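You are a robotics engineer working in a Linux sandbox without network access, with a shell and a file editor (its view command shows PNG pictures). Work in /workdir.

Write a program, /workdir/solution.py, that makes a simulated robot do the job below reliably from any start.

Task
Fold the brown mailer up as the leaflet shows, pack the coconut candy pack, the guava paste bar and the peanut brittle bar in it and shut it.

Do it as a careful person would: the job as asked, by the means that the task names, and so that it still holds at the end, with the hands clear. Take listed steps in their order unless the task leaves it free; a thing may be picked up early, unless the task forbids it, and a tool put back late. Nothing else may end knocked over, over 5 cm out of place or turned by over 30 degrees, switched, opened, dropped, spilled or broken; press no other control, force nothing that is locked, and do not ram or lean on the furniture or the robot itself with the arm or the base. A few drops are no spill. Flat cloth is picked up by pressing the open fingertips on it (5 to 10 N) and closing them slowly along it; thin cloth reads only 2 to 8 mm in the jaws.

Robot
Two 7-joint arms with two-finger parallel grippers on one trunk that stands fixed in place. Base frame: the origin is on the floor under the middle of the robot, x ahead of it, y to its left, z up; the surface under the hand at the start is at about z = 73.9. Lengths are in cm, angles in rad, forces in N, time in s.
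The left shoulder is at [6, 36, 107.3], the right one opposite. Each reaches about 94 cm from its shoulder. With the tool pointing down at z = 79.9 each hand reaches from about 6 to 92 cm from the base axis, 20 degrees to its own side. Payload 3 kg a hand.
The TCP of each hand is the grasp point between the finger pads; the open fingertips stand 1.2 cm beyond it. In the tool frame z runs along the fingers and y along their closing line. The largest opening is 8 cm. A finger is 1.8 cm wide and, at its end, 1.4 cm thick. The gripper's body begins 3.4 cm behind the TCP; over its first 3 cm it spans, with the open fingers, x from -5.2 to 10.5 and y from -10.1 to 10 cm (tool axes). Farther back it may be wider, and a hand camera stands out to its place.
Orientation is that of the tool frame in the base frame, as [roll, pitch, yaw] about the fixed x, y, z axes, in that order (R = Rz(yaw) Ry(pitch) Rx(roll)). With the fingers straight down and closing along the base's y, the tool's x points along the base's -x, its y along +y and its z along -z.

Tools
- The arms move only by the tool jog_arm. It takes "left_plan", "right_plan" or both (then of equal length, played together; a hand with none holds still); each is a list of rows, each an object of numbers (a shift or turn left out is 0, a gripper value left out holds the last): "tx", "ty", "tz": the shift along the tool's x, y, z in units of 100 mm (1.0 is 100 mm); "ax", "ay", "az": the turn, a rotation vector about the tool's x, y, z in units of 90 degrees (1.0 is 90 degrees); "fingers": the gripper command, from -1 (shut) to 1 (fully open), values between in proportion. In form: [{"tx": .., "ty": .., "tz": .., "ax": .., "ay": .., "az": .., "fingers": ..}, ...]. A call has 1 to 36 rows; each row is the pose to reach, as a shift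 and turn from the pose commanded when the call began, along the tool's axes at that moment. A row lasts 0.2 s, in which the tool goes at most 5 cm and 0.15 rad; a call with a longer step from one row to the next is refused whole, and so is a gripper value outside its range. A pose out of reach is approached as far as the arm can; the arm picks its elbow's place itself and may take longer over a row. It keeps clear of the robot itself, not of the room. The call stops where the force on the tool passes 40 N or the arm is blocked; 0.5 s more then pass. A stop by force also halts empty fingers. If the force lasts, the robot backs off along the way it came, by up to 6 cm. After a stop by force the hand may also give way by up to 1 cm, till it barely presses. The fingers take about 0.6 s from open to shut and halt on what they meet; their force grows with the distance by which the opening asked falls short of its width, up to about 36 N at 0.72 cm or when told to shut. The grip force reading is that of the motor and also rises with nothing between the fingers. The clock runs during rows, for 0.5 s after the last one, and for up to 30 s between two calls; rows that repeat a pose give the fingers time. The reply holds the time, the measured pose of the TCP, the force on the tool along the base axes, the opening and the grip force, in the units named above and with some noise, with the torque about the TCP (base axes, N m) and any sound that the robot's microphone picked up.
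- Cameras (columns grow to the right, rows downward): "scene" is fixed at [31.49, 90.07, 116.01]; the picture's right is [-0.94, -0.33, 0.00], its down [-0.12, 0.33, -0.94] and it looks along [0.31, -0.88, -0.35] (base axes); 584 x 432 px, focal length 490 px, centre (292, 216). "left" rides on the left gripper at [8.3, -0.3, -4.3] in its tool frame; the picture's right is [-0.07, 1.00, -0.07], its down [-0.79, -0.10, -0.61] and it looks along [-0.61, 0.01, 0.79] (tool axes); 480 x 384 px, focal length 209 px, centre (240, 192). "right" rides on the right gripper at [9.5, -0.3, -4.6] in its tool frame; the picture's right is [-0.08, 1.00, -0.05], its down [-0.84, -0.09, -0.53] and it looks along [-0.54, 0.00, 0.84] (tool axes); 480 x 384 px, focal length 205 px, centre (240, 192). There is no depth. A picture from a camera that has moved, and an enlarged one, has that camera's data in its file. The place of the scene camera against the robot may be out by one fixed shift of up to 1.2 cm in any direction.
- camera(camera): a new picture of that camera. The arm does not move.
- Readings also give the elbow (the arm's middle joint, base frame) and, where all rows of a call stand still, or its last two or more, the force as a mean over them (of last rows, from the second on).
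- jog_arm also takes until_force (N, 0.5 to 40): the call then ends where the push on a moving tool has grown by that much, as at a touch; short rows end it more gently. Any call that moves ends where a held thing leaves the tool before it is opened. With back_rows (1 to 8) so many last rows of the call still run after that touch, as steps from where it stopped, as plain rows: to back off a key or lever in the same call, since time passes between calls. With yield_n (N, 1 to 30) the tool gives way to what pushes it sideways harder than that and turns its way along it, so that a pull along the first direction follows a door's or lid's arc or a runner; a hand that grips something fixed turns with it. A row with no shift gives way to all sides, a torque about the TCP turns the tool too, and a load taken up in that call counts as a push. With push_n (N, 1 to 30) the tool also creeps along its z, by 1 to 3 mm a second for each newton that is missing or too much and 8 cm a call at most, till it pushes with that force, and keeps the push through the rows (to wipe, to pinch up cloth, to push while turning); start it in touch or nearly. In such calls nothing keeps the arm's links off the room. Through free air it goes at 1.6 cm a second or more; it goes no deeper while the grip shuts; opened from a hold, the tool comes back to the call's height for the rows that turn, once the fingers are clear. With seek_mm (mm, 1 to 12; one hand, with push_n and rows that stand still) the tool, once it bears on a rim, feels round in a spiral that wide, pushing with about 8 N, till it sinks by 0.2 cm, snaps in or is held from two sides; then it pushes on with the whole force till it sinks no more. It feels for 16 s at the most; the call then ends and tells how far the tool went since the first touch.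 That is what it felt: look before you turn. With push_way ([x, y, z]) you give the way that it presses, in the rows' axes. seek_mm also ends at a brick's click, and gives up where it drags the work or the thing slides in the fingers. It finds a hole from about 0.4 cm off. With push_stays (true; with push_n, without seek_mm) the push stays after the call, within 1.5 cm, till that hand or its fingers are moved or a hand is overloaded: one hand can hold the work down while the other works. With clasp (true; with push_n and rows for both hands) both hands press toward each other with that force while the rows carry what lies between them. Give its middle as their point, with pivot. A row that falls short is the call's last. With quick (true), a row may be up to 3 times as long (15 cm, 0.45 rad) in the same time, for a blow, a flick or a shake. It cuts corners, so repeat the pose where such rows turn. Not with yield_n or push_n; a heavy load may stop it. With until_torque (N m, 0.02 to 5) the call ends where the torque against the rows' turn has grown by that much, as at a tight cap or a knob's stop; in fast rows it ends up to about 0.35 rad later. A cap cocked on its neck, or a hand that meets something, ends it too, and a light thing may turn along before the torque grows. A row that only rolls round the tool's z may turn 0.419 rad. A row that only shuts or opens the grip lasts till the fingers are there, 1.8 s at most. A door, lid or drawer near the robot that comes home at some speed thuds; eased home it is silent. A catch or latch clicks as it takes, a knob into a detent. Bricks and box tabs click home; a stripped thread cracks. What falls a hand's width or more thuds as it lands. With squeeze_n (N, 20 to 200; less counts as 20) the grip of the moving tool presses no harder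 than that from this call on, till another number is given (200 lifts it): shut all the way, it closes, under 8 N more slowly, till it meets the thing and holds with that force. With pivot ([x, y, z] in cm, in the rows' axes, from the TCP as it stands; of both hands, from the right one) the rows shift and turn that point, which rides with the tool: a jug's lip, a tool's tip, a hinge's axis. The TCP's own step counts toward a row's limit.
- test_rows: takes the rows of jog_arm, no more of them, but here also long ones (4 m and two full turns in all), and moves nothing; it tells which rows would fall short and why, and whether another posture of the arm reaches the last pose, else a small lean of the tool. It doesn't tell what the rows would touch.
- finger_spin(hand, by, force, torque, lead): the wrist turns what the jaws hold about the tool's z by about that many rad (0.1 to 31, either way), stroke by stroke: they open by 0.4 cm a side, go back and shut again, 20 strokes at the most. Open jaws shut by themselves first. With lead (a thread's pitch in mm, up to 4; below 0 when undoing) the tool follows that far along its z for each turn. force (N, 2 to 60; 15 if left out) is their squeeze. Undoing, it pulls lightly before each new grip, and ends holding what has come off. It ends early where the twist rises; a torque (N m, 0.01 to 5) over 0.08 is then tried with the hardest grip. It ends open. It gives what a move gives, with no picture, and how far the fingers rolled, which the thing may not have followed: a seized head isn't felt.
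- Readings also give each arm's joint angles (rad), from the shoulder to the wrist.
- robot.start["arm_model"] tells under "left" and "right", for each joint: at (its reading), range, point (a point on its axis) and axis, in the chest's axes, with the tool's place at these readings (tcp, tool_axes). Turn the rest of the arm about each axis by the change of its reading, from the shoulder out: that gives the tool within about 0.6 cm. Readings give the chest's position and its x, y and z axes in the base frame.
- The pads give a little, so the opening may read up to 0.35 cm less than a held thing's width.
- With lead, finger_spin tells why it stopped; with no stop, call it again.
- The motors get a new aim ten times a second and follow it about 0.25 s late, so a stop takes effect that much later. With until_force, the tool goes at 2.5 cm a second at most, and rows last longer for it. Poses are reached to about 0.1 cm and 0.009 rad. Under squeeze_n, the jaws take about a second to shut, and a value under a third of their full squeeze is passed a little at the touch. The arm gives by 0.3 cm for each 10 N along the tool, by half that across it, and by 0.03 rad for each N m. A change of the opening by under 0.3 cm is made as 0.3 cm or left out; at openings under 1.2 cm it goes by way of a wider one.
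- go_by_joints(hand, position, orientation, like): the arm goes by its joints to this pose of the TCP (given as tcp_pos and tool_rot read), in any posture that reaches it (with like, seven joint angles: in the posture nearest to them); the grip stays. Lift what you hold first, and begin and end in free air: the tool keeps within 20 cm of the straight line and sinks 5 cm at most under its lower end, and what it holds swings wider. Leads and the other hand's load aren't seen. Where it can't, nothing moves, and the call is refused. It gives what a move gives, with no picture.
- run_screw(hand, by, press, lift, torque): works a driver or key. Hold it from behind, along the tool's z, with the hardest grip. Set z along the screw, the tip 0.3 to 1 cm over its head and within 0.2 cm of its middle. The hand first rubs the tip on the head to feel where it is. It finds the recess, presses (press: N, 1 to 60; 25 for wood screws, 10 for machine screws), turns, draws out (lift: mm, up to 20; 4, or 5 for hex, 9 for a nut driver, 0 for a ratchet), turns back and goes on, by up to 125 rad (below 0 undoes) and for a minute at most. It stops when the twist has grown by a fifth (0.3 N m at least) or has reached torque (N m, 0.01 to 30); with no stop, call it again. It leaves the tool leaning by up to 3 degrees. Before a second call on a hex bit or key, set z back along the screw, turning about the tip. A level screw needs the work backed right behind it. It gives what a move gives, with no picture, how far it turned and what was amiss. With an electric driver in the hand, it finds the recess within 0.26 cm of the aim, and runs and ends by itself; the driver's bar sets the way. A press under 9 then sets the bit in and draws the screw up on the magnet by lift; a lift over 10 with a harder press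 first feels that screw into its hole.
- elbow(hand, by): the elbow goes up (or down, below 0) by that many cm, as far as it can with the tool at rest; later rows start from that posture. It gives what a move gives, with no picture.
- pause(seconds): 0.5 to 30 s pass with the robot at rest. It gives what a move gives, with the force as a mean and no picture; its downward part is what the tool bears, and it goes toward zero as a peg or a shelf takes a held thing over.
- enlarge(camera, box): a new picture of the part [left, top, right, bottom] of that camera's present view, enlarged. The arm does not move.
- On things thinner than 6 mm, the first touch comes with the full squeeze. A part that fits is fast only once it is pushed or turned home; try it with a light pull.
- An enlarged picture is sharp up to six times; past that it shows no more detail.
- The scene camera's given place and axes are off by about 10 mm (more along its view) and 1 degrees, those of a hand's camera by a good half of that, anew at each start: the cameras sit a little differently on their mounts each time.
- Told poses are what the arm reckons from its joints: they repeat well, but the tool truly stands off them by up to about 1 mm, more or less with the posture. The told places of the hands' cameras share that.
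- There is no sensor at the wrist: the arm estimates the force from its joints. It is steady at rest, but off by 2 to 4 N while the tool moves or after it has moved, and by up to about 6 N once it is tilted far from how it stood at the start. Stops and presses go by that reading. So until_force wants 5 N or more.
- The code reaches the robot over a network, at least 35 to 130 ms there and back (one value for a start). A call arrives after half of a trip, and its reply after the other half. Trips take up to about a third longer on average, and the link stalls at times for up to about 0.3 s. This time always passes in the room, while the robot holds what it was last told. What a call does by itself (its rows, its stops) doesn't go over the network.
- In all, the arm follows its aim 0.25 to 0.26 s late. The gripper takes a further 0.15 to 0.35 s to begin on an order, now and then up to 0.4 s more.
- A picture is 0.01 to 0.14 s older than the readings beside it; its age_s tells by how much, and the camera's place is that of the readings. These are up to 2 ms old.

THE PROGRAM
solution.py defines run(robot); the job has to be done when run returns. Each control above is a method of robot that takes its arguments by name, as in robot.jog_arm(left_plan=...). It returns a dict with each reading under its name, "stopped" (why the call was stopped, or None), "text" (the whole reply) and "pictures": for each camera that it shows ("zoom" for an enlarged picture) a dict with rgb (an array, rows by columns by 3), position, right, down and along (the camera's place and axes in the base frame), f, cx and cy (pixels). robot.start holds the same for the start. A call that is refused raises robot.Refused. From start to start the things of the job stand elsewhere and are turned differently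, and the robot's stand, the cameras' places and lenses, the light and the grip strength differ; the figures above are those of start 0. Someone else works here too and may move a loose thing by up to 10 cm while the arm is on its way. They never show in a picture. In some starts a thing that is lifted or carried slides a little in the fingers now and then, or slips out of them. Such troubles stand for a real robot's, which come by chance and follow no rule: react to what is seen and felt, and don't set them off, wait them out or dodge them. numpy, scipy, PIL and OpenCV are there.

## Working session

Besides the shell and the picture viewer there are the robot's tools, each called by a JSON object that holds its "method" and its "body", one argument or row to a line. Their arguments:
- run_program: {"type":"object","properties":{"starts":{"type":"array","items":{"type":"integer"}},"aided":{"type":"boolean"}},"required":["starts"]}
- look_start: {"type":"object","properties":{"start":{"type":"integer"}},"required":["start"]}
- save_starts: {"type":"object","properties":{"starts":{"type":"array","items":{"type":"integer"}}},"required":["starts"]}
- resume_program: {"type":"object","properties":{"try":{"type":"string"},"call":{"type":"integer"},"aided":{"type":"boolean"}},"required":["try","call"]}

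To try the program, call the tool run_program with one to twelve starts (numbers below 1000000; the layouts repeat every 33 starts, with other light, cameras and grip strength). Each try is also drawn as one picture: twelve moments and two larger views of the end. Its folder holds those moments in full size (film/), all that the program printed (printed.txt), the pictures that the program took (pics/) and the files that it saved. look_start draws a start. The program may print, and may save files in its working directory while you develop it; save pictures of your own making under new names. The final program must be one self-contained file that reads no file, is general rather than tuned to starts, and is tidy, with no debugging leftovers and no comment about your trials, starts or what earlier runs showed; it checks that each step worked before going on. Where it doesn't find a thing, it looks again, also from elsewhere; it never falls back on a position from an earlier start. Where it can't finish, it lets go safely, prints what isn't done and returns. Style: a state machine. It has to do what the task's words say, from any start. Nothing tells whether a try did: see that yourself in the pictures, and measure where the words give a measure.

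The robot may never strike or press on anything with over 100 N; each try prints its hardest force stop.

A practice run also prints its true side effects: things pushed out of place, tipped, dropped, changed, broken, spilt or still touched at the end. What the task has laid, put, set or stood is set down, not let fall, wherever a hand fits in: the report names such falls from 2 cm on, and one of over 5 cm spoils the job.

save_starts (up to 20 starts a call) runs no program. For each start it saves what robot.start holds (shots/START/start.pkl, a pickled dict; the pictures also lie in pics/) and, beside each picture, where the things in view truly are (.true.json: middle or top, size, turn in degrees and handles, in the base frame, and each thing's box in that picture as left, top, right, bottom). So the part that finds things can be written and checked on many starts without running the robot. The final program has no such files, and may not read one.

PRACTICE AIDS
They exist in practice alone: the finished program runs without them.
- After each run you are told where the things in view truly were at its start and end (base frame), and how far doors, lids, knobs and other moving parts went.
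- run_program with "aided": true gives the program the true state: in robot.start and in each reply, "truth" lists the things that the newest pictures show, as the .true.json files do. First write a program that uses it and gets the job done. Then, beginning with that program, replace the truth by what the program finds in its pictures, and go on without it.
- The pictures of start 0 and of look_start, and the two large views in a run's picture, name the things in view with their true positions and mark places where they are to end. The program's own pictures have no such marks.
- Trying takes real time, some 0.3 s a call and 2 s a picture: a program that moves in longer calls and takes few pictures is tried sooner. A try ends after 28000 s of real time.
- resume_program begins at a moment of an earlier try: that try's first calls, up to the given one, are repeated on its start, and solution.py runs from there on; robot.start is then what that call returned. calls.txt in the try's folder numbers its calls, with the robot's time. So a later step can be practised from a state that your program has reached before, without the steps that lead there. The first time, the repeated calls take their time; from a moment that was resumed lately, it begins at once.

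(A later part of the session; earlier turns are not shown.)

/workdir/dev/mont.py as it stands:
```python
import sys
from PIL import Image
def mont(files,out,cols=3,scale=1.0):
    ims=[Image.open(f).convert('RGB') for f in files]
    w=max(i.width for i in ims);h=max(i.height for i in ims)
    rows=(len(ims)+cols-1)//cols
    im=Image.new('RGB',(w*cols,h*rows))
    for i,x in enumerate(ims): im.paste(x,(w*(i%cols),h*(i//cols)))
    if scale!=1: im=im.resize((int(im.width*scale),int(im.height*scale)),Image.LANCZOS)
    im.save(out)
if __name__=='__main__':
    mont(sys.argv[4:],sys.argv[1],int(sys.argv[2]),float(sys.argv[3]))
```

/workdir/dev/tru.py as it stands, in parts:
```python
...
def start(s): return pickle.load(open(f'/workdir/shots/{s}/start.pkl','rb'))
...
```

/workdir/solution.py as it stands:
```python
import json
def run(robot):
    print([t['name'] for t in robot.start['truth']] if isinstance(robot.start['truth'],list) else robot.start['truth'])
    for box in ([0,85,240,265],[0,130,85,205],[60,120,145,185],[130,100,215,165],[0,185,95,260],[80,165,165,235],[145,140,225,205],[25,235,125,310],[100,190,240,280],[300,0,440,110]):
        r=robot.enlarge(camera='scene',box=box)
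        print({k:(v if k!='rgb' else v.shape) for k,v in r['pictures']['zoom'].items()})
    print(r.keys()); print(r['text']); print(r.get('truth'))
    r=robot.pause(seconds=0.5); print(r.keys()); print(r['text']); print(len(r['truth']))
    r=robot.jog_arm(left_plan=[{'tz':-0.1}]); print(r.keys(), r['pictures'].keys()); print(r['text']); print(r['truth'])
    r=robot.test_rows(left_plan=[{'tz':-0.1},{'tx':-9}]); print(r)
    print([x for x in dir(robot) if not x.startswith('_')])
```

```bash
cd /workdir && cat > dev/lib0.py <<'E'
import numpy as np, pickle, json, time
from scipy.spatial.transform import Rotation as Rot, Slerp
np.set_printoptions(precision=2,suppress=True,linewidth=200)
HANDS=('left','right')
def unit(v):
    v=np.asarray(v,float); return v/np.linalg.norm(v)
def pose(p,R):
    T=np.eye(4);T[:3,:3]=R;T[:3,3]=p;return T
def rot(axis,deg): return Rot.from_rotvec(unit(axis)*np.radians(deg)).as_matrix()
def frame(z,x):
    z=unit(z);x=np.asarray(x,float);x=unit(x-z*(x@z));return np.column_stack([x,np.cross(z,x),z])
def blend(A,B,s):
    r=Rot.from_matrix(A[:3,:3].T@B[:3,:3]).as_rotvec()
    return pose(A[:3,3]*(1-s)+B[:3,3]*s,A[:3,:3]@Rot.from_rotvec(r*s).as_matrix())
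def gap(A,B): return np.linalg.norm(A[:3,3]-B[:3,3]),Rot.from_matrix(A[:3,:3].T@B[:3,:3]).magnitude()
def shifted(T,d):
    T=T.copy();T[:3,3]+=d;return T
def at(p,R,local=(0,0,1.2)):
    return pose(np.asarray(p,float)-R@np.asarray(local,float),R)
class Arms:
    def __init__(s,robot):
        s.robot=robot; s.last=robot.start
        if 'left_tcp_pos' not in s.last: s.last=robot.pause(seconds=0.5)
        s.cmd={h:s.meas(h) for h in HANDS}
    def meas(s,h): return pose(s.last[h+'_tcp_pos'],Rot.from_euler('xyz',s.last[h+'_tool_rot']).as_matrix())
    def force(s,h): return np.array(s.last[h+'_ft_force'])
    def rows(s,h,path,grip=None):
        I=np.linalg.inv(s.cmd[h]);out=[]
        for T in path:
            D=I@T;r=Rot.from_matrix(D[:3,:3]).as_rotvec()/(np.pi/2)
            d=dict(zip(('tx','ty','tz','ax','ay','az'),map(float,[*D[:3,3]/10,*r])))
            if grip is not None:d['fingers']=float(np.clip(grip/4-1,-1,1))
            out.append(d)
        return out
    def move(s,left=None,right=None,step=3.0,turn=0.14,grip={},**kw):
        way={h:([w] if isinstance(w,np.ndarray) else list(w)) for h,w in (('left',left),('right',right)) if w is not None}
        n=max(len(w) for w in way.values())
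        way={h:[s.cmd[h]]+w+[w[-1]]*(n-len(w)) for h,w in way.items()}
        path={h:[] for h in way}
        for i in range(n):
            k=max(max(int(np.ceil(d/step-1e-6)),int(np.ceil(a/turn-1e-6)),1) for d,a in (gap(w[i],w[i+1]) for w in way.values()))
            for h,w in way.items(): path[h]+=[blend(w[i],w[i+1],(j+1)/k) for j in range(k)]
        N=len(next(iter(path.values())))
        for i in range(0,N,36):
            s.last=r=s.robot.jog_arm(**{h+'_plan':s.rows(h,p[i:i+36],grip.get(h)) for h,p in path.items()},**kw)
            extra={k:v for k,v in r.items() if k not in('text','truth','pictures','t','stopped') and not k.startswith(('left_','right_','chest')) and 'joints allow' not in k}
            if extra: print('   EXTRA',extra)
            for h,p in path.items(): s.cmd[h]=p[i:i+36][-1]
            far=[h for h in path if gap(s.cmd[h],s.meas(h))[0]>1.5 or gap(s.cmd[h],s.meas(h))[1]>0.1]
            if r['stopped'] or far or 'push_n' in kw:
                if r['stopped'] or far: print('   STOP',r['stopped'],far)
                for h in path: s.cmd[h]=s.meas(h)
                return False
        return True
    def sync(s,*hs):
        for h in hs or HANDS: s.cmd[h]=s.meas(h)
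    def grip(s,**g):
        return s.move(**{h:s.cmd[h] for h in g},grip=g)
def tru(r): return {t['name'].replace('brown mailer ',''):t for t in r['truth']}
def boxframe(r):
    m=tru(r)['brown mailer']
    return pose([m['centre'][0],m['centre'][1],m['foot_top_z'][0]],rot([0,0,1],m['yaw']))
def ab(n): return ''.join(w[0] for w in n.split()).upper() if n!='lid' else 'lid'
def angles(r):
    T=tru(r);m=T.get('brown mailer',{})
    return ' '.join(f"{ab(n)}={t['now']:.0f}" for n,t in sorted(T.items()) if 'now' in t)+f" | {m.get('centre')} yaw {m.get('yaw')} tilt {m.get('tilt')}"
E
cat > dev/e1.py <<'E'
def run(robot):
    import os; print(os.getcwd(), os.path.exists('/workdir/dev/lib0.py'))
    A=Arms(robot); B=boxframe(robot.start); print(B)
    def rep(tag):
        I=np.linalg.inv(B)
        print(tag,*[(h[0],(I@A.meas(h)@[0,0,1.2,1])[:3],B[:3,:3].T@A.force(h)) for h in HANDS],angles(A.last))
    # top view
    R=rot([1,0,0],-32)@frame([0,0,-1],[0,-1,0])
    A.move(left=shifted(A.cmd['left'],[0,20,5]),right=B@at([0,12,36],R))
    r=robot.camera(camera='right'); pics=[r['pictures']['right']]
    print(angles(r))
    for bx in ([60,40,260,200],[220,40,420,200],[60,160,260,320],[220,160,420,320]):
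        pics.append(robot.enlarge(camera='right',box=bx)['pictures']['zoom'])
    pickle.dump((B,pics),open('top.pkl','wb'))
    robot.enlarge(camera='right',box=[90,270,200,360])
    robot.enlarge(camera='left',box=[110,250,210,330])
    rep('top')
E
cat dev/lib0.py dev/e1.py > solution.py
```

```text
(no output)
```

{"method": "run_program", "body": {
  "starts": [27],
  "aided": true
}}

```text
start 27: the program ran to its end; ended at 3 s after 8 calls; force stops 0; side effects: none; picture: runs/004_start27/film.png
truly, at the start (base frame, cm): brown mailer middle [54.0, 7.5, 73.2], turned -94.0 degrees; coconut candy pack middle [69.5, -26.6, 73.9]; brown mailer inside top [54.4, 7.5, 73.3], turned -94.0 degrees; guava paste bar middle [42.5, 33.2, 73.9], turned -142.0 degrees; peanut brittle bar middle [48.9, -25.9, 73.9], turned 79.0 degrees; brown mailer left outer wall middle [55.0, 21.1, 73.2], turned to -0.0 degrees (shut 90.0, open 0.0); brown mailer left wall top middle [55.3, 25.2, 73.2], turned to 0.0 degrees (shut 90.0, open 0.0); brown mailer left front ear middle [45.6, 20.2, 73.2], turned to -0.0 degrees (shut 90.0, open 0.0); brown mailer left back ear middle [64.1, 18.9, 73.2], turned to 0.0 degrees (shut 90.0, open 0.0); brown mailer left inner wall middle [55.6, 29.2, 73.2], turned to 0.0 degrees (shut 90.0, open 0.0); brown mailer front wall middle [44.7, 8.2, 73.2], turned to 0.0 degrees (shut 90.0, open 0.0); brown mailer back wall middle [63.4, 6.9, 73.2], turned to -0.0 degrees (shut 90.0, open 0.0); brown mailer left lid wing middle [73.4, 17.7, 73.2], turned to 0.0 degrees (shut 90.0, open 0.0); brown mailer lid middle [72.6, 6.2, 73.2], turned to -0.0 degrees (shut 90.0, open 0.0); brown mailer right inner wall middle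 [52.5, -14.1, 73.2], turned to 0.0 degrees (shut 90.0, open 0.0); brown mailer right outer wall middle [53.1, -6.0, 73.2], turned to -0.0 degrees (shut 90.0, open 0.0)
truly, at the end (base frame, cm): brown mailer middle [54.0, 7.5, 73.2], turned -94.0 degrees; coconut candy pack middle [69.5, -26.6, 73.9]; brown mailer inside top [54.4, 7.5, 73.3], turned -94.0 degrees; guava paste bar middle [42.5, 33.2, 73.9], turned -142.0 degrees; peanut brittle bar middle [48.9, -25.9, 73.9], turned 79.0 degrees; brown mailer left inner wall middle [55.6, 29.2, 73.2], turned to 0.0 degrees (shut 90.0, open 0.0); brown mailer left wall top middle [55.3, 25.2, 73.2], turned to 0.0 degrees (shut 90.0, open 0.0); brown mailer left outer wall middle [55.0, 21.1, 73.2], turned to -0.0 degrees (shut 90.0, open 0.0); brown mailer left front ear middle [45.6, 20.2, 73.2], turned to -0.0 degrees (shut 90.0, open 0.0); brown mailer left back ear middle [64.1, 18.9, 73.2], turned to 0.0 degrees (shut 90.0, open 0.0); brown mailer right back ear middle [62.4, -5.1, 73.2], turned to 0.0 degrees (shut 90.0, open 0.0); brown mailer right lid wing middle [71.8, -5.2, 73.2], turned to 0.0 degrees (shut 90.0, open 0.0); brown mailer back wall middle [63.4, 6.9, 73.2], turned to -0.0 degrees (shut 90.0, open 0.0); brown mailer lid middle [72.6, 6.2, 73.2], turned to -0.0 degrees (shut 90.0, open 0.0); brown mailer right outer wall middle [53.1, -6.0, 73.2], turned to -0.0 degrees (shut 90.0, open 0.0); brown mailer right wall top middle [52.8, -10.1, 73.2], turned to 0.0 degrees (shut 90.0, open 0.0)
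truly, parts that move: brown mailer left outer wall turns from 90 (shut) to 0 (open) degrees: -0 at the start, -0 to -0 on the way, -0 at the end; brown mailer left wall top turns from 90 (shut) to 0 (open) degrees: 0 at the start, 0 to 0 on the way, 0 at the end; brown mailer left front ear turns from 90 (shut) to 0 (open) degrees: -0 at the start, -0 to -0 on the way, -0 at the end; brown mailer left back ear turns from 90 (shut) to 0 (open) degrees: 0 at the start, 0 to 0 on the way, 0 at the end; brown mailer left inner wall turns from 90 (shut) to 0 (open) degrees: 0 at the start, 0 to 0 on the way, 0 at the end; brown mailer front wall turns from 90 (shut) to 0 (open) degrees: 0 at the start, 0 to 0 on the way, 0 at the end; brown mailer back wall turns from 90 (shut) to 0 (open) degrees: -0 at the start, -0 to -0 on the way, -0 at the end; brown mailer left lid wing turns from 90 (shut) to 0 (open) degrees: 0 at the start, 0 to 0 on the way, 0 at the end
/workdir/runs/004_start27 True
[[-0.07  1.    0.   54.  ]
 [-1.   -0.07  0.    7.5 ]
 [ 0.    0.    1.   73.  ]
 [ 0.    0.    0.    1.  ]]
   EXTRA {'right hand out of reach, approached as far as the arm can': 'row 9 (row 9: the arm is stretched; short by 2.5 cm and 0.052 rad)'}
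   STOP None ['left', 'right']
BW=-0 LBE=0 LFE=-0 LIW=0 LOW=-0 LWT=0 lid=-0 RBE=0 RLW=0 ROW=-0 RWT=0 | [54.0, 7.5, 73.2] yaw -94.0 tilt 0
top ('l', array([-28.31,  -1.14,  28.42]), array([-0.37,  0.98,  0.2 ])) ('r', array([ 7.89, 12.02, 34.5 ]), array([-0.52,  1.67,  0.  ])) BW=-0 LBE=0 LFE=-0 LIW=0 LOW=-0 LWT=0 lid=-0 RBE=0 RLW=0 ROW=-0 RWT=0 | [54.0, 7.5, 73.2] yaw -94.0 tilt 0
```

```bash
cd /workdir && cat > dev/rect.py <<'E'
import pickle,numpy as np,cv2
B,pics=pickle.load(open('runs/004_start27/top.pkl','rb'))
S=30
xs=np.arange(-28,28,1/S);ys=np.arange(33,-16,-1/S)
X,Y=np.meshgrid(xs,ys);P=np.stack([X,Y,0*X+0.33],-1)@B[:3,:3].T+B[:3,3]
out=np.zeros(X.shape+(3,),np.uint8)
for p in pics:
    d=P-p['position'];z=d@p['along'];u=(d@p['right']/z*p['f']+p['cx']-.5).astype('f');v=(d@p['down']/z*p['f']+p['cy']-.5).astype('f')
    im=cv2.remap(p['rgb'],u,v,cv2.INTER_CUBIC);m=(u>1)&(v>1)&(u<p['rgb'].shape[1]-2)&(v<p['rgb'].shape[0]-2);out[m]=im[m]
cv2.imwrite('tmp/top.png',out[...,::-1])
E
python3 dev/rect.py; ls runs/004_start27/pics; python3 dev/mont.py tmp/a.png 3 1 runs/004_start27/pics/001_right.png runs/004_start27/pics/00[67]_zoom.png
```

```text
000_left.json
000_left.png
000_right.json
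000_right.png
000_scene.json
000_scene.png
002_right.json
002_right.png
003_zoom.json
003_zoom.png
004_zoom.json
004_zoom.png
005_zoom.json
005_zoom.png
006_zoom.json
006_zoom.png
007_zoom.json
007_zoom.png
008_zoom.json
008_zoom.pngTraceback (most recent call last):
  File "/workdir/dev/mont.py", line 12, in <module>
    mont(sys.argv[4:],sys.argv[1],int(sys.argv[2]),float(sys.argv[3]))
    ~~~~^^^^^^^^^^^^^^^^^^^^^^^^^^^^^^^^^^^^^^^^^^^^^^^^^^^^^^^^^^^^^^
  File "/workdir/dev/mont.py", line 4, in mont
    ims=[Image.open(f).convert('RGB') for f in files]
         ~~~~~~~~~~^^^
    fp = builtins.open(filename, "rb")
FileNotFoundError: [Errno 2] No such file or directory: 'runs/004_start27/pics/001_right.png'
```

View /workdir/tmp/top.png

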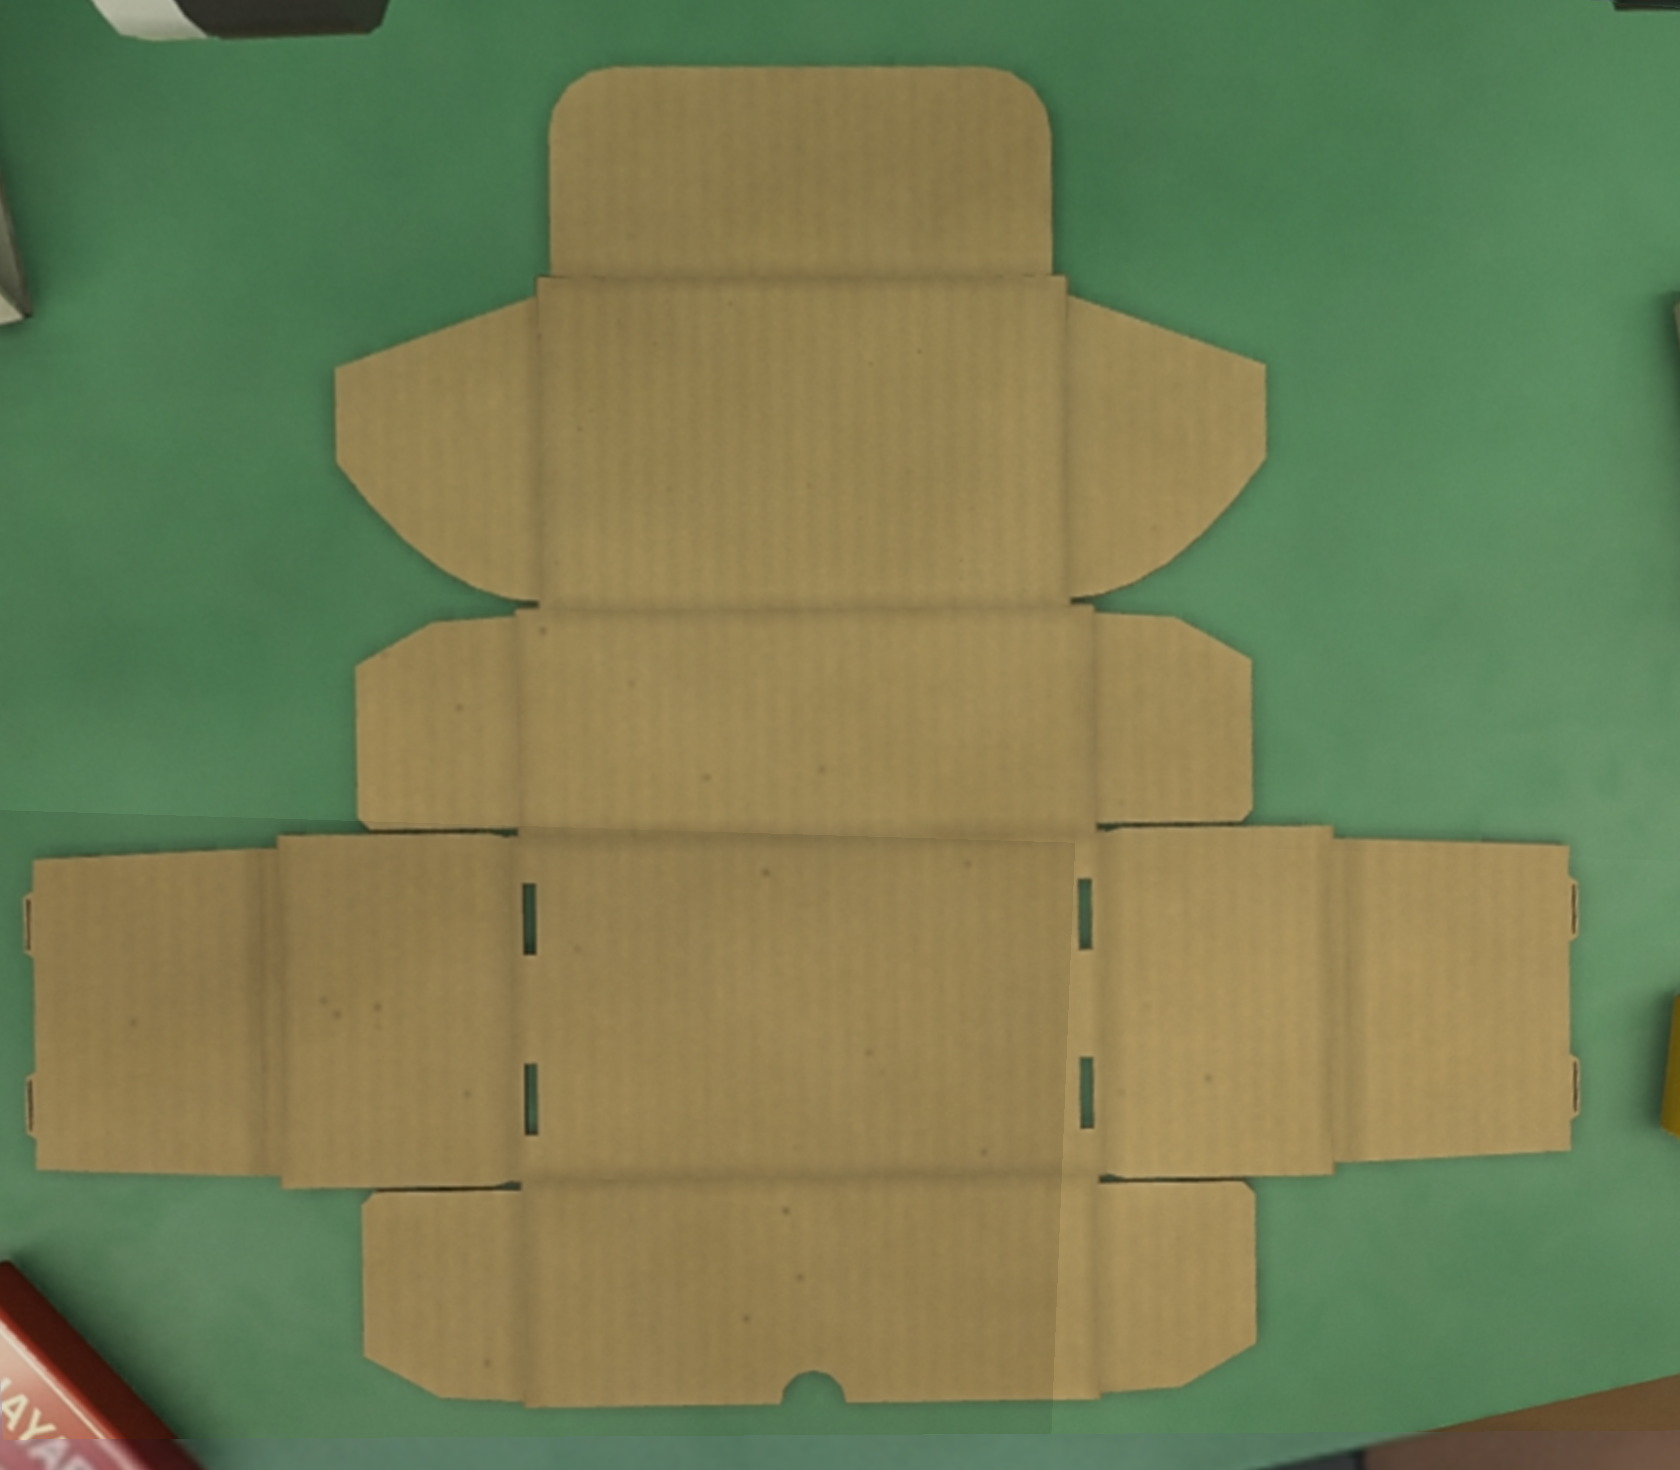

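View /workdir/tmp/a.png

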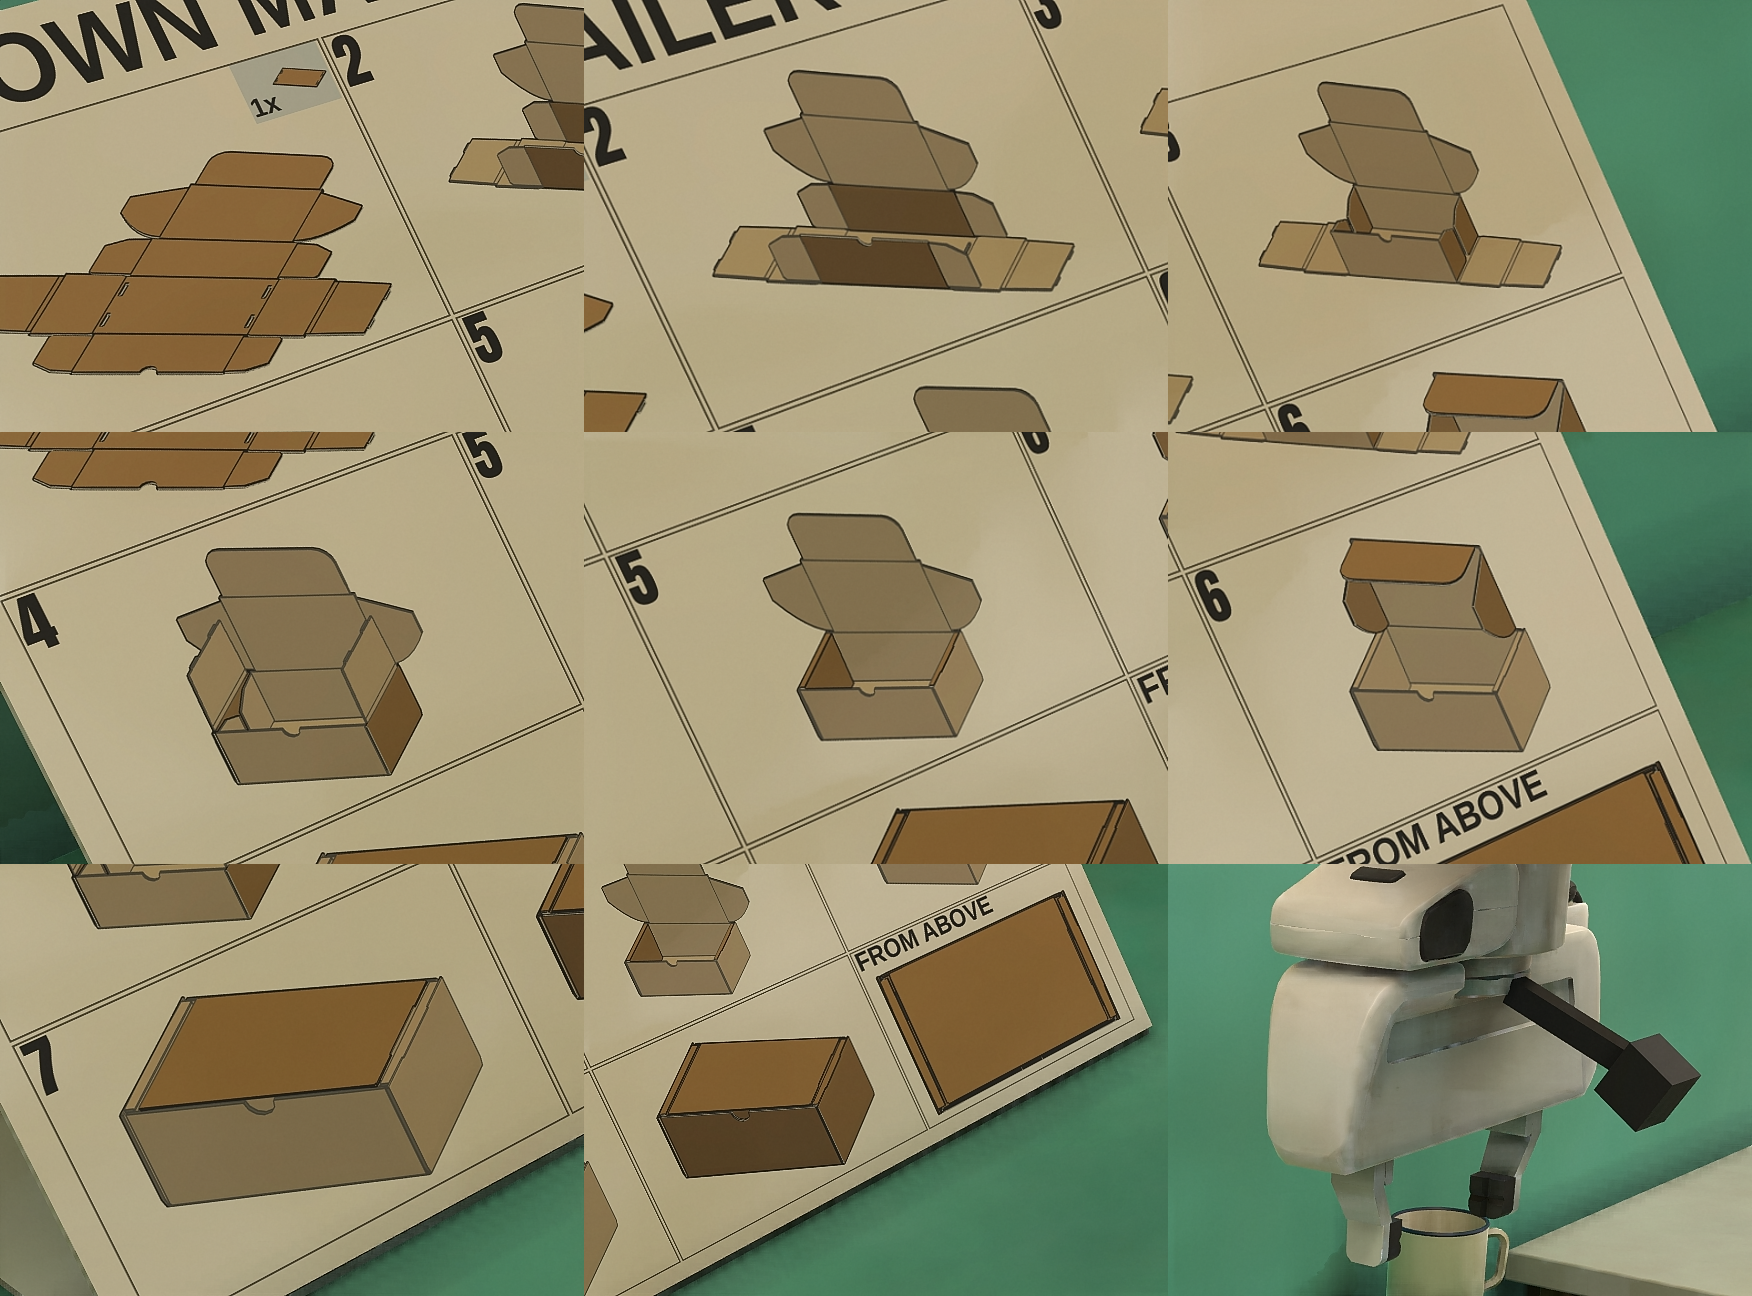

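```bash
cd /workdir && cat >> dev/lib0.py <<'E'
class Dev(Arms):
    def __init__(s,robot,B=None):
        super().__init__(robot); s.B=boxframe(s.last) if B is None else B
    def tip(s,h): return (np.linalg.inv(s.B)@s.meas(h)@[0,0,1.2,1])[:3]
    def rep(s,tag,hs=HANDS):
        print(tag,*[f"{h[0]} {s.tip(h)} F{(s.B[:3,:3].T@s.force(h)).round(1)} w{s.last[h+'_width']}" for h in hs],angles(s.last),flush=True)
    def P(s,p,R,local=(0,0,1.2)): return s.B@at(p,R,local)
    def snap(s,c=(0,3,5),r=22,cam='scene'):
        if not hasattr(s,'sc'): s.sc=(s.robot.start['pictures'].get('scene') or s.robot.camera(camera='scene')['pictures']['scene'])
        p=s.sc;d=(s.B@[*c,1])[:3]-p['position'];z=d@p['along'];u=d@p['right']/z*p['f']+p['cx'];v=d@p['down']/z*p['f']+p['cy'];k=r/z*p['f']
        return s.robot.enlarge(camera='scene',box=[int(max(0,u-k)),int(max(0,v-k*.74)),int(min(584,u+k)),int(min(432,v+k*.74))])
DOWN=frame([0,0,-1],[0,-1,0])
E
cat > dev/e2.py <<'E'
def run(robot):
    A=Dev(robot);P=A.P
    A.move(left=P([-15,0,3],DOWN),right=P([6,-14.8,3],DOWN),grip={'left':0,'right':0});A.rep('above')
    A.move(left=P([-15,0,0.8],DOWN));A.rep('near')
    A.move(left=[A.cmd['left']]*5,push_n=12,push_stays=True);A.rep('press')
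    A.move(right=P([6,-14.8,0.6],DOWN));A.rep('near')
    for z in (.4,.3,.2,.1,0,-.1,-.2):
        A.move(right=P([6,-14.8,z],DOWN));A.rep(f'z {z}',['right'])
        if A.force('right')[2]>5:break
    z0=A.tip('right')[2]+0.06
    A.move(right=P([6,-14.8,z0+.3],DOWN))
    A.move(right=P([6,-14.8,z0],DOWN));A.rep('lvl',['right'])
    for y in np.arange(-14.4,-13.4,.1):
        A.move(right=P([6,y,z0],DOWN));A.rep(f'y {y:.1f}',['right'])
        if A.force('right')[1]<-7:break
    A.snap((3,-12,2),8)
    L=-5.65-(y+0.9)
    for a in (3,6,10,15,20,30,40):
        t=np.radians(a)
        A.move(right=P([6,-5.65-L*np.cos(t)-0.9,z0+L*np.sin(t)],DOWN),step=.3);A.rep(f'a {a}')
    A.snap((3,-10,3),12)
E
cat dev/lib0.py dev/e2.py > solution.py
```

```text
(no output)
```

{"method": "run_program", "body": {
  "starts": [27],
  "aided": true
}}

```text
start 27: the program ran to its end; ended at 32 s after 32 calls; force stops 0; side effects: sweets box left side is still touched; picture: runs/005_start27/film.png
truly, at the start (base frame, cm): brown mailer middle [54.0, 7.5, 73.2], turned -94.0 degrees; coconut candy pack middle [69.5, -26.6, 73.9]; brown mailer inside top [54.4, 7.5, 73.3], turned -94.0 degrees; guava paste bar middle [42.5, 33.2, 73.9], turned -142.0 degrees; peanut brittle bar middle [48.9, -25.9, 73.9], turned 79.0 degrees; brown mailer left outer wall middle [55.0, 21.1, 73.2], turned to -0.0 degrees (shut 90.0, open 0.0); brown mailer left wall top middle [55.3, 25.2, 73.2], turned to 0.0 degrees (shut 90.0, open 0.0); brown mailer left front ear middle [45.6, 20.2, 73.2], turned to -0.0 degrees (shut 90.0, open 0.0); brown mailer left back ear middle [64.1, 18.9, 73.2], turned to 0.0 degrees (shut 90.0, open 0.0); brown mailer left inner wall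 middle [55.6, 29.2, 73.2], turned to 0.0 degrees (shut 90.0, open 0.0); brown mailer front wall middle [44.7, 8.2, 73.2], turned to 0.0 degrees (shut 90.0, open 0.0); brown mailer back wall middle [63.4, 6.9, 73.2], turned to -0.0 degrees (shut 90.0, open 0.0); brown mailer left lid wing middle [73.4, 17.7, 73.2], turned to 0.0 degrees (shut 90.0, open 0.0); brown mailer lid middle [72.6, 6.2, 73.2], turned to -0.0 degrees (shut 90.0, open 0.0); brown mailer right inner wall middle [52.5, -14.1, 73.2], turned to 0.0 degrees (shut 90.0, open 0.0); brown mailer right outer wall middle [53.1, -6.0, 73.2], turned to -0.0 degrees (shut 90.0, open 0.0)
truly, at the end (base frame, cm): brown mailer middle [54.4, 7.5, 73.2], turned -93.0 degrees; coconut candy pack middle [69.5, -26.6, 73.9]; brown mailer inside top [54.8, 7.5, 73.3], turned -93.0 degrees; guava paste bar middle [42.5, 33.2, 73.9], turned -142.0 degrees; brown mailer left outer wall middle [55.2, 21.1, 73.2], turned to -0.0 degrees (shut 90.0, open 0.0); brown mailer left wall top middle [55.4, 25.1, 73.2], turned to 0.2 degrees (shut 90.0, open 0.0); brown mailer left inner wall middle [55.6, 29.2, 73.2], turned to -0.0 degrees (shut 90.0, open 0.0); brown mailer front wall middle [45.1, 8.0, 73.2], turned to 0.5 degrees (shut 90.0, open 0.0); brown mailer right front ear middle [44.6, -4.0, 73.2], turned to 0.0 degrees (shut 90.0, open 0.0); brown mailer left front ear middle [45.8, 20.0, 73.2], turned to -0.0 degrees (shut 90.0, open 0.0); brown mailer left back ear middle [64.3, 19.0, 73.2], turned to 0.0 degrees (shut 90.0, open 0.0); brown mailer right outer wall middle [53.7, -6.1, 73.2], turned to -0.0 degrees (shut 90.0, open 0.0); brown mailer back wall middle [63.8, 7.0, 73.2], turned to -0.0 degrees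 (shut 90.0, open 0.0); brown mailer right wall top middle [53.5, -10.2, 73.2], turned to -0.0 degrees (shut 90.0, open 0.0); brown mailer left lid wing middle [73.6, 18.0, 73.2], turned to 0.0 degrees (shut 90.0, open 0.0); brown mailer right inner wall middle [53.3, -14.2, 73.2], turned to 0.0 degrees (shut 90.0, open 0.0)
truly, parts that move: brown mailer left outer wall turns from 90 (shut) to 0 (open) degrees: -0 at the start, -0 to -0 on the way, -0 at the end; brown mailer left wall top turns from 90 (shut) to 0 (open) degrees: 0 at the start, 0 to 0.2 on the way, 0.2 at the end; brown mailer left front ear turns from 90 (shut) to 0 (open) degrees: -0 at the start, -0 to -0 on the way, -0 at the end; brown mailer left back ear turns from 90 (shut) to 0 (open) degrees: 0 at the start, 0 to 0 on the way, 0 at the end; brown mailer left inner wall turns from 90 (shut) to 0 (open) degrees: 0 at the start, 0 to 0 on the way, -0 at the end; brown mailer front wall turns from 90 (shut) to 0 (open) degrees: 0 at the start, 0 to 0.5 on the way, 0.5 at the end; brown mailer back wall turns from 90 (shut) to 0 (open) degrees: -0 at the start, -0 to -0 on the way, -0 at the end; brown mailer left lid wing turns from 90 (shut) to 0 (open) degrees: 0 at the start, 0 to 0 on the way, 0 at the end
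LFE=0 LIW=-0 LLW=0 LOW=-0 LWT=0 RFE=-0 ROW=-0 RWT=0 | [54.1, 7.5, 73.2] yaw -94.0 tilt 0
y -14.0 r [  5.97 -14.     0.18] F[-0.8 -0.1  0.4] w0.0 BW=-0 FW=0 LBE=0 LFE=0 LIW=-0 LLW=0 LOW=-0 LWT=0 RFE=-0 ROW=-0 RWT=0 | [54.1, 7.5, 73.2] yaw -94.0 tilt 0
y -13.9 r [  6.03 -13.93   0.17] F[-0.8 -1.3  0.2] w0.0 BW=-0 FW=0 LBE=0 LFE=0 LIW=-0 LLW=0 LOW=-0 LWT=0 RFE=0 ROW=0 RWT=0 | [54.1, 7.5, 73.2] yaw -94.0 tilt 0
y -13.8 r [  5.98 -13.89   0.18] F[-0.7 -1.   0.6] w0.0 BW=-0 FW=0 LBE=0 LFE=0 LIW=-0 LLW=0 LOW=-0 LWT=0 RFE=0 ROW=0 RWT=-0 | [54.1, 7.5, 73.2] yaw -94.0 tilt 0
y -13.7 r [  6.04 -13.75   0.13] F[-0.8 -1.2  0.5] w0.0 BW=-0 FW=0 LBE=0 LFE=0 LIW=-0 LLW=0 LOW=-0 LWT=0 RFE=0 ROW=-0 RWT=-0 | [54.2, 7.5, 73.2] yaw -94.0 tilt 0
y -13.6 r [  5.98 -13.68   0.15] F[-0.5 -1.7  0.4] w0.0 BW=-0 FW=0 LBE=0 LFE=0 LIW=-0 LLW=0 LOW=-0 LWT=0 RFE=0 ROW=0 RWT=-0 | [54.3, 7.5, 73.2] yaw -93.0 tilt 0
y -13.5 r [  6.   -13.57   0.15] F[-0.3 -1.4 -0.2] w0.0 BW=-0 FW=0 LBE=0 LFE=0 LIW=-0 LLW=0 LOW=-0 LWT=0 RFE=0 ROW=0 RWT=-0 | [54.4, 7.5, 73.2] yaw -93.0 tilt 0
a 3 l [-14.97   0.16   0.38] F[-1.4  0.4 11.1] w0.0 r [  5.96 -13.48   0.55] F[-1.1 -0.6 -0.5] w0.0 BW=-0 FW=0 LBE=0 LFE=0 LIW=-0 LLW=0 LOW=-0 LWT=0 RFE=0 ROW=0 RWT=-0 | [54.4, 7.5, 73.2] yaw -93.0 tilt 0
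a 6 l [-14.97   0.16   0.38] F[-1.3 -0.1 11.8] w0.0 r [  5.89 -13.48   0.88] F[-3.1  0.3 -1.6] w0.0 BW=-0 FW=0 LBE=0 LFE=0 LIW=-0 LLW=0 LOW=-0 LWT=0 RFE=0 ROW=-0 RWT=-0 | [54.4, 7.5, 73.2] yaw -93.0 tilt 0
a 10 l [-14.97   0.16   0.38] F[-1.5 -0.6 12.5] w0.0 r [  5.97 -13.44   1.38] F[-1.6 -0.3 -0.7] w0.0 BW=-0 FW=0 LBE=0 LFE=0 LIW=-0 LLW=0 LOW=-0 LWT=0 RFE=0 ROW=-0 RWT=-0 | [54.4, 7.5, 73.2] yaw -93.0 tilt 0
a 15 l [-14.97   0.16   0.38] F[-1.4  0.1 11.5] w0.0 r [  5.97 -13.26   1.95] F[0.9 1.7 0.1] w0.0 BW=-0 FW=0 LBE=0 LFE=0 LIW=-0 LLW=0 LOW=-0 LWT=0 RFE=0 ROW=-0 RWT=-0 | [54.4, 7.5, 73.2] yaw -93.0 tilt 0
a 20 l [-14.97   0.16   0.38] F[-1.3  0.2 11.5] w0.0 r [  5.98 -13.14   2.49] F[-1.3  2.1 -0.9] w0.0 BW=-0 FW=0 LBE=0 LFE=0 LIW=-0 LLW=0 LOW=-0 LWT=0 RFE=0 ROW=-0 RWT=-0 | [54.4, 7.5, 73.2] yaw -93.0 tilt 0
a 30 l [-14.97   0.16   0.38] F[-1.5 -0.  11.6] w0.0 r [  6.01 -12.63   3.59] F[-0.7 -0.9  0. ] w0.0 BW=-0 FW=0 LBE=0 LFE=0 LIW=-0 LLW=0 LOW=-0 LWT=0 RFE=0 ROW=-0 RWT=-0 | [54.4, 7.5, 73.2] yaw -93.0 tilt 0
a 40 l [-14.97   0.16   0.38] F[-1.4  0.1 11.7] w0.0 r [  5.97 -11.92   4.59] F[-1.9 -0.7 -1.2] w0.0 BW=-0 FW=0 LBE=0 LFE=-0 LIW=-0 LLW=0 LOW=-0 LWT=0 RFE=0 ROW=-0 RWT=-0 | [54.4, 7.5, 73.2] yaw -93.0 tilt 0
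```

```bash
cd /workdir && head -20 runs/005_start27/printed.txt | sed 's/BW=.*|/|/'; python3 dev/mont.py tmp/a.png 2 1 runs/005_start27/pics/*_zoom.png
```

```text
above l [-15.     0.02   2.95] F[-0.7  1.1  1. ] w0.0 r [  5.96 -14.85   2.99] F[-1.7  0.5  0.4] w0.0 | [54.0, 7.5, 73.2] yaw -94.0 tilt 0
near l [-15.04   0.03   0.82] F[0.2 0.3 0.3] w0.0 r [  5.98 -14.83   3.02] F[-0.8  0.9  0.3] w0.0 | [54.0, 7.5, 73.2] yaw -94.0 tilt 0
press l [-14.99   0.01   0.39] F[-2.2 -3.7 11.3] w0.0 r [  5.99 -14.82   3.03] F[-0.7  1.3  0.6] w0.0 | [54.0, 7.5, 73.2] yaw -94.0 tilt 0
near l [-14.99   0.04   0.39] F[-1.7 -4.1 12.2] w0.0 r [  5.98 -14.81   0.65] F[-0.8 -0.6  1.1] w0.0 | [54.1, 7.5, 73.2] yaw -94.0 tilt 0
z 0.4 r [  6.03 -14.82   0.41] F[-1.2 -1.   0.5] w0.0 | [54.1, 7.5, 73.2] yaw -94.0 tilt 0
z 0.3 r [  6.03 -14.82   0.34] F[-1.2 -0.9  1.5] w0.0 | [54.1, 7.5, 73.2] yaw -94.0 tilt 0
z 0.2 r [  6.01 -14.85   0.23] F[-1.4 -0.1  0.3] w0.0 | [54.1, 7.5, 73.2] yaw -94.0 tilt 0
z 0.1 r [  5.97 -14.77   0.12] F[-0.8  0.3  0.3] w0.0 | [54.1, 7.5, 73.2] yaw -94.0 tilt 0
z 0 r [  5.99 -14.81   0.06] F[-0.4  0.1  0.6] w0.0 | [54.1, 7.5, 73.2] yaw -94.0 tilt 0
z -0.1 r [  5.99 -14.81   0.05] F[-0.   0.4  3.1] w0.0 | [54.1, 7.5, 73.2] yaw -94.0 tilt 0
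z -0.2 r [  5.99 -14.82   0.05] F[0.8 0.1 5.8] w0.0 | [54.1, 7.5, 73.2] yaw -94.0 tilt 0
lvl r [  5.99 -14.86   0.17] F[-0.9  0.6  0.9] w0.0 | [54.1, 7.5, 73.2] yaw -94.0 tilt 0
y -14.4 r [  5.99 -14.45   0.2 ] F[-0.1 -0.3  1.6] w0.0 | [54.1, 7.5, 73.2] yaw -94.0 tilt 0
y -14.3 r [  5.98 -14.29   0.17] F[-0.2 -1.   1.2] w0.0 | [54.1, 7.5, 73.2] yaw -94.0 tilt 0
y -14.2 r [  5.95 -14.21   0.17] F[ 0.2 -0.8  0.9] w0.0 | [54.1, 7.5, 73.2] yaw -94.0 tilt 0
y -14.1 r [  6.01 -14.08   0.16] F[-0.2 -0.2  0.2] w0.0 | [54.1, 7.5, 73.2] yaw -94.0 tilt 0
y -14.0 r [  5.97 -14.     0.18] F[-0.8 -0.1  0.4] w0.0 | [54.1, 7.5, 73.2] yaw -94.0 tilt 0
y -13.9 r [  6.03 -13.93   0.17] F[-0.8 -1.3  0.2] w0.0 | [54.1, 7.5, 73.2] yaw -94.0 tilt 0
y -13.8 r [  5.98 -13.89   0.18] F[-0.7 -1.   0.6] w0.0 | [54.1, 7.5, 73.2] yaw -94.0 tilt 0
y -13.7 r [  6.04 -13.75   0.13] F[-0.8 -1.2  0.5] w0.0 | [54.2, 7.5, 73.2] yaw -94.0 tilt 0
```

View /workdir/tmp/a.png

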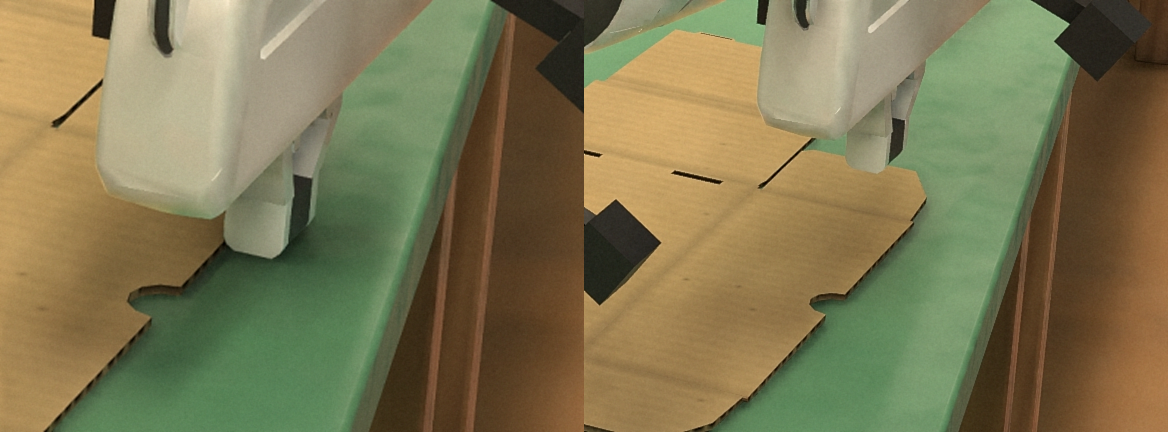

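```bash
cd /workdir && python3 - <<'E'
s=open('dev/lib0.py').read()
s=s.replace("for n,t in sorted(T.items()) if 'now' in t)","for n,t in sorted(T.items()) if abs(t.get('now',0))>.6)")
open('dev/lib0.py','w').write(s)
E
cat > dev/e2.py <<'E'
def run(robot):
    A=Dev(robot);A.B[2,3]+=0.05;P=A.P
    A.move(left=P([-15,0,3],DOWN),right=P([6,-14.8,3],DOWN),grip={'left':8,'right':0})
    A.move(left=P([-15,0,0.8],DOWN))
    A.move(left=[A.cmd['left']]*5,push_n=25,push_stays=True);A.rep('press')
    z0=0.06
    A.move(right=P([6,-14.8,z0+.3],DOWN))
    A.move(right=P([6,-14.8,z0],DOWN));A.rep('lvl',['right'])
    for y in np.arange(-14.0,-13.0,.2):
        A.move(right=P([6,y,z0],DOWN));A.rep(f'y {y:.1f}',['right'])
        if A.force('right')[0]<-6:break
    L=-5.65-(y+0.9)
    for a in (3,6,10,15,20,30,40):
        t=np.radians(a)
        A.move(right=P([6,-5.65-L*np.cos(t)-0.9,z0+L*np.sin(t)],DOWN),step=.3);A.rep(f'a {a}',['right'])
    A.snap((3,-10,3),12)
    def arc(a,L=6.3):
        t=np.radians(a);return P([6,-5.65-L*np.cos(t)-0.9-.15,z0+L*np.sin(t)],DOWN)
    for a in (50,40,30,45,60,50,40,60,75,90,80,70,60,50):
        A.move(right=arc(a),step=.6);A.rep(f'a {a}',['right'])
    A.snap((3,-10,3),12)
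E
cat dev/lib0.py dev/e2.py > solution.py
```

```text
(no output)
```

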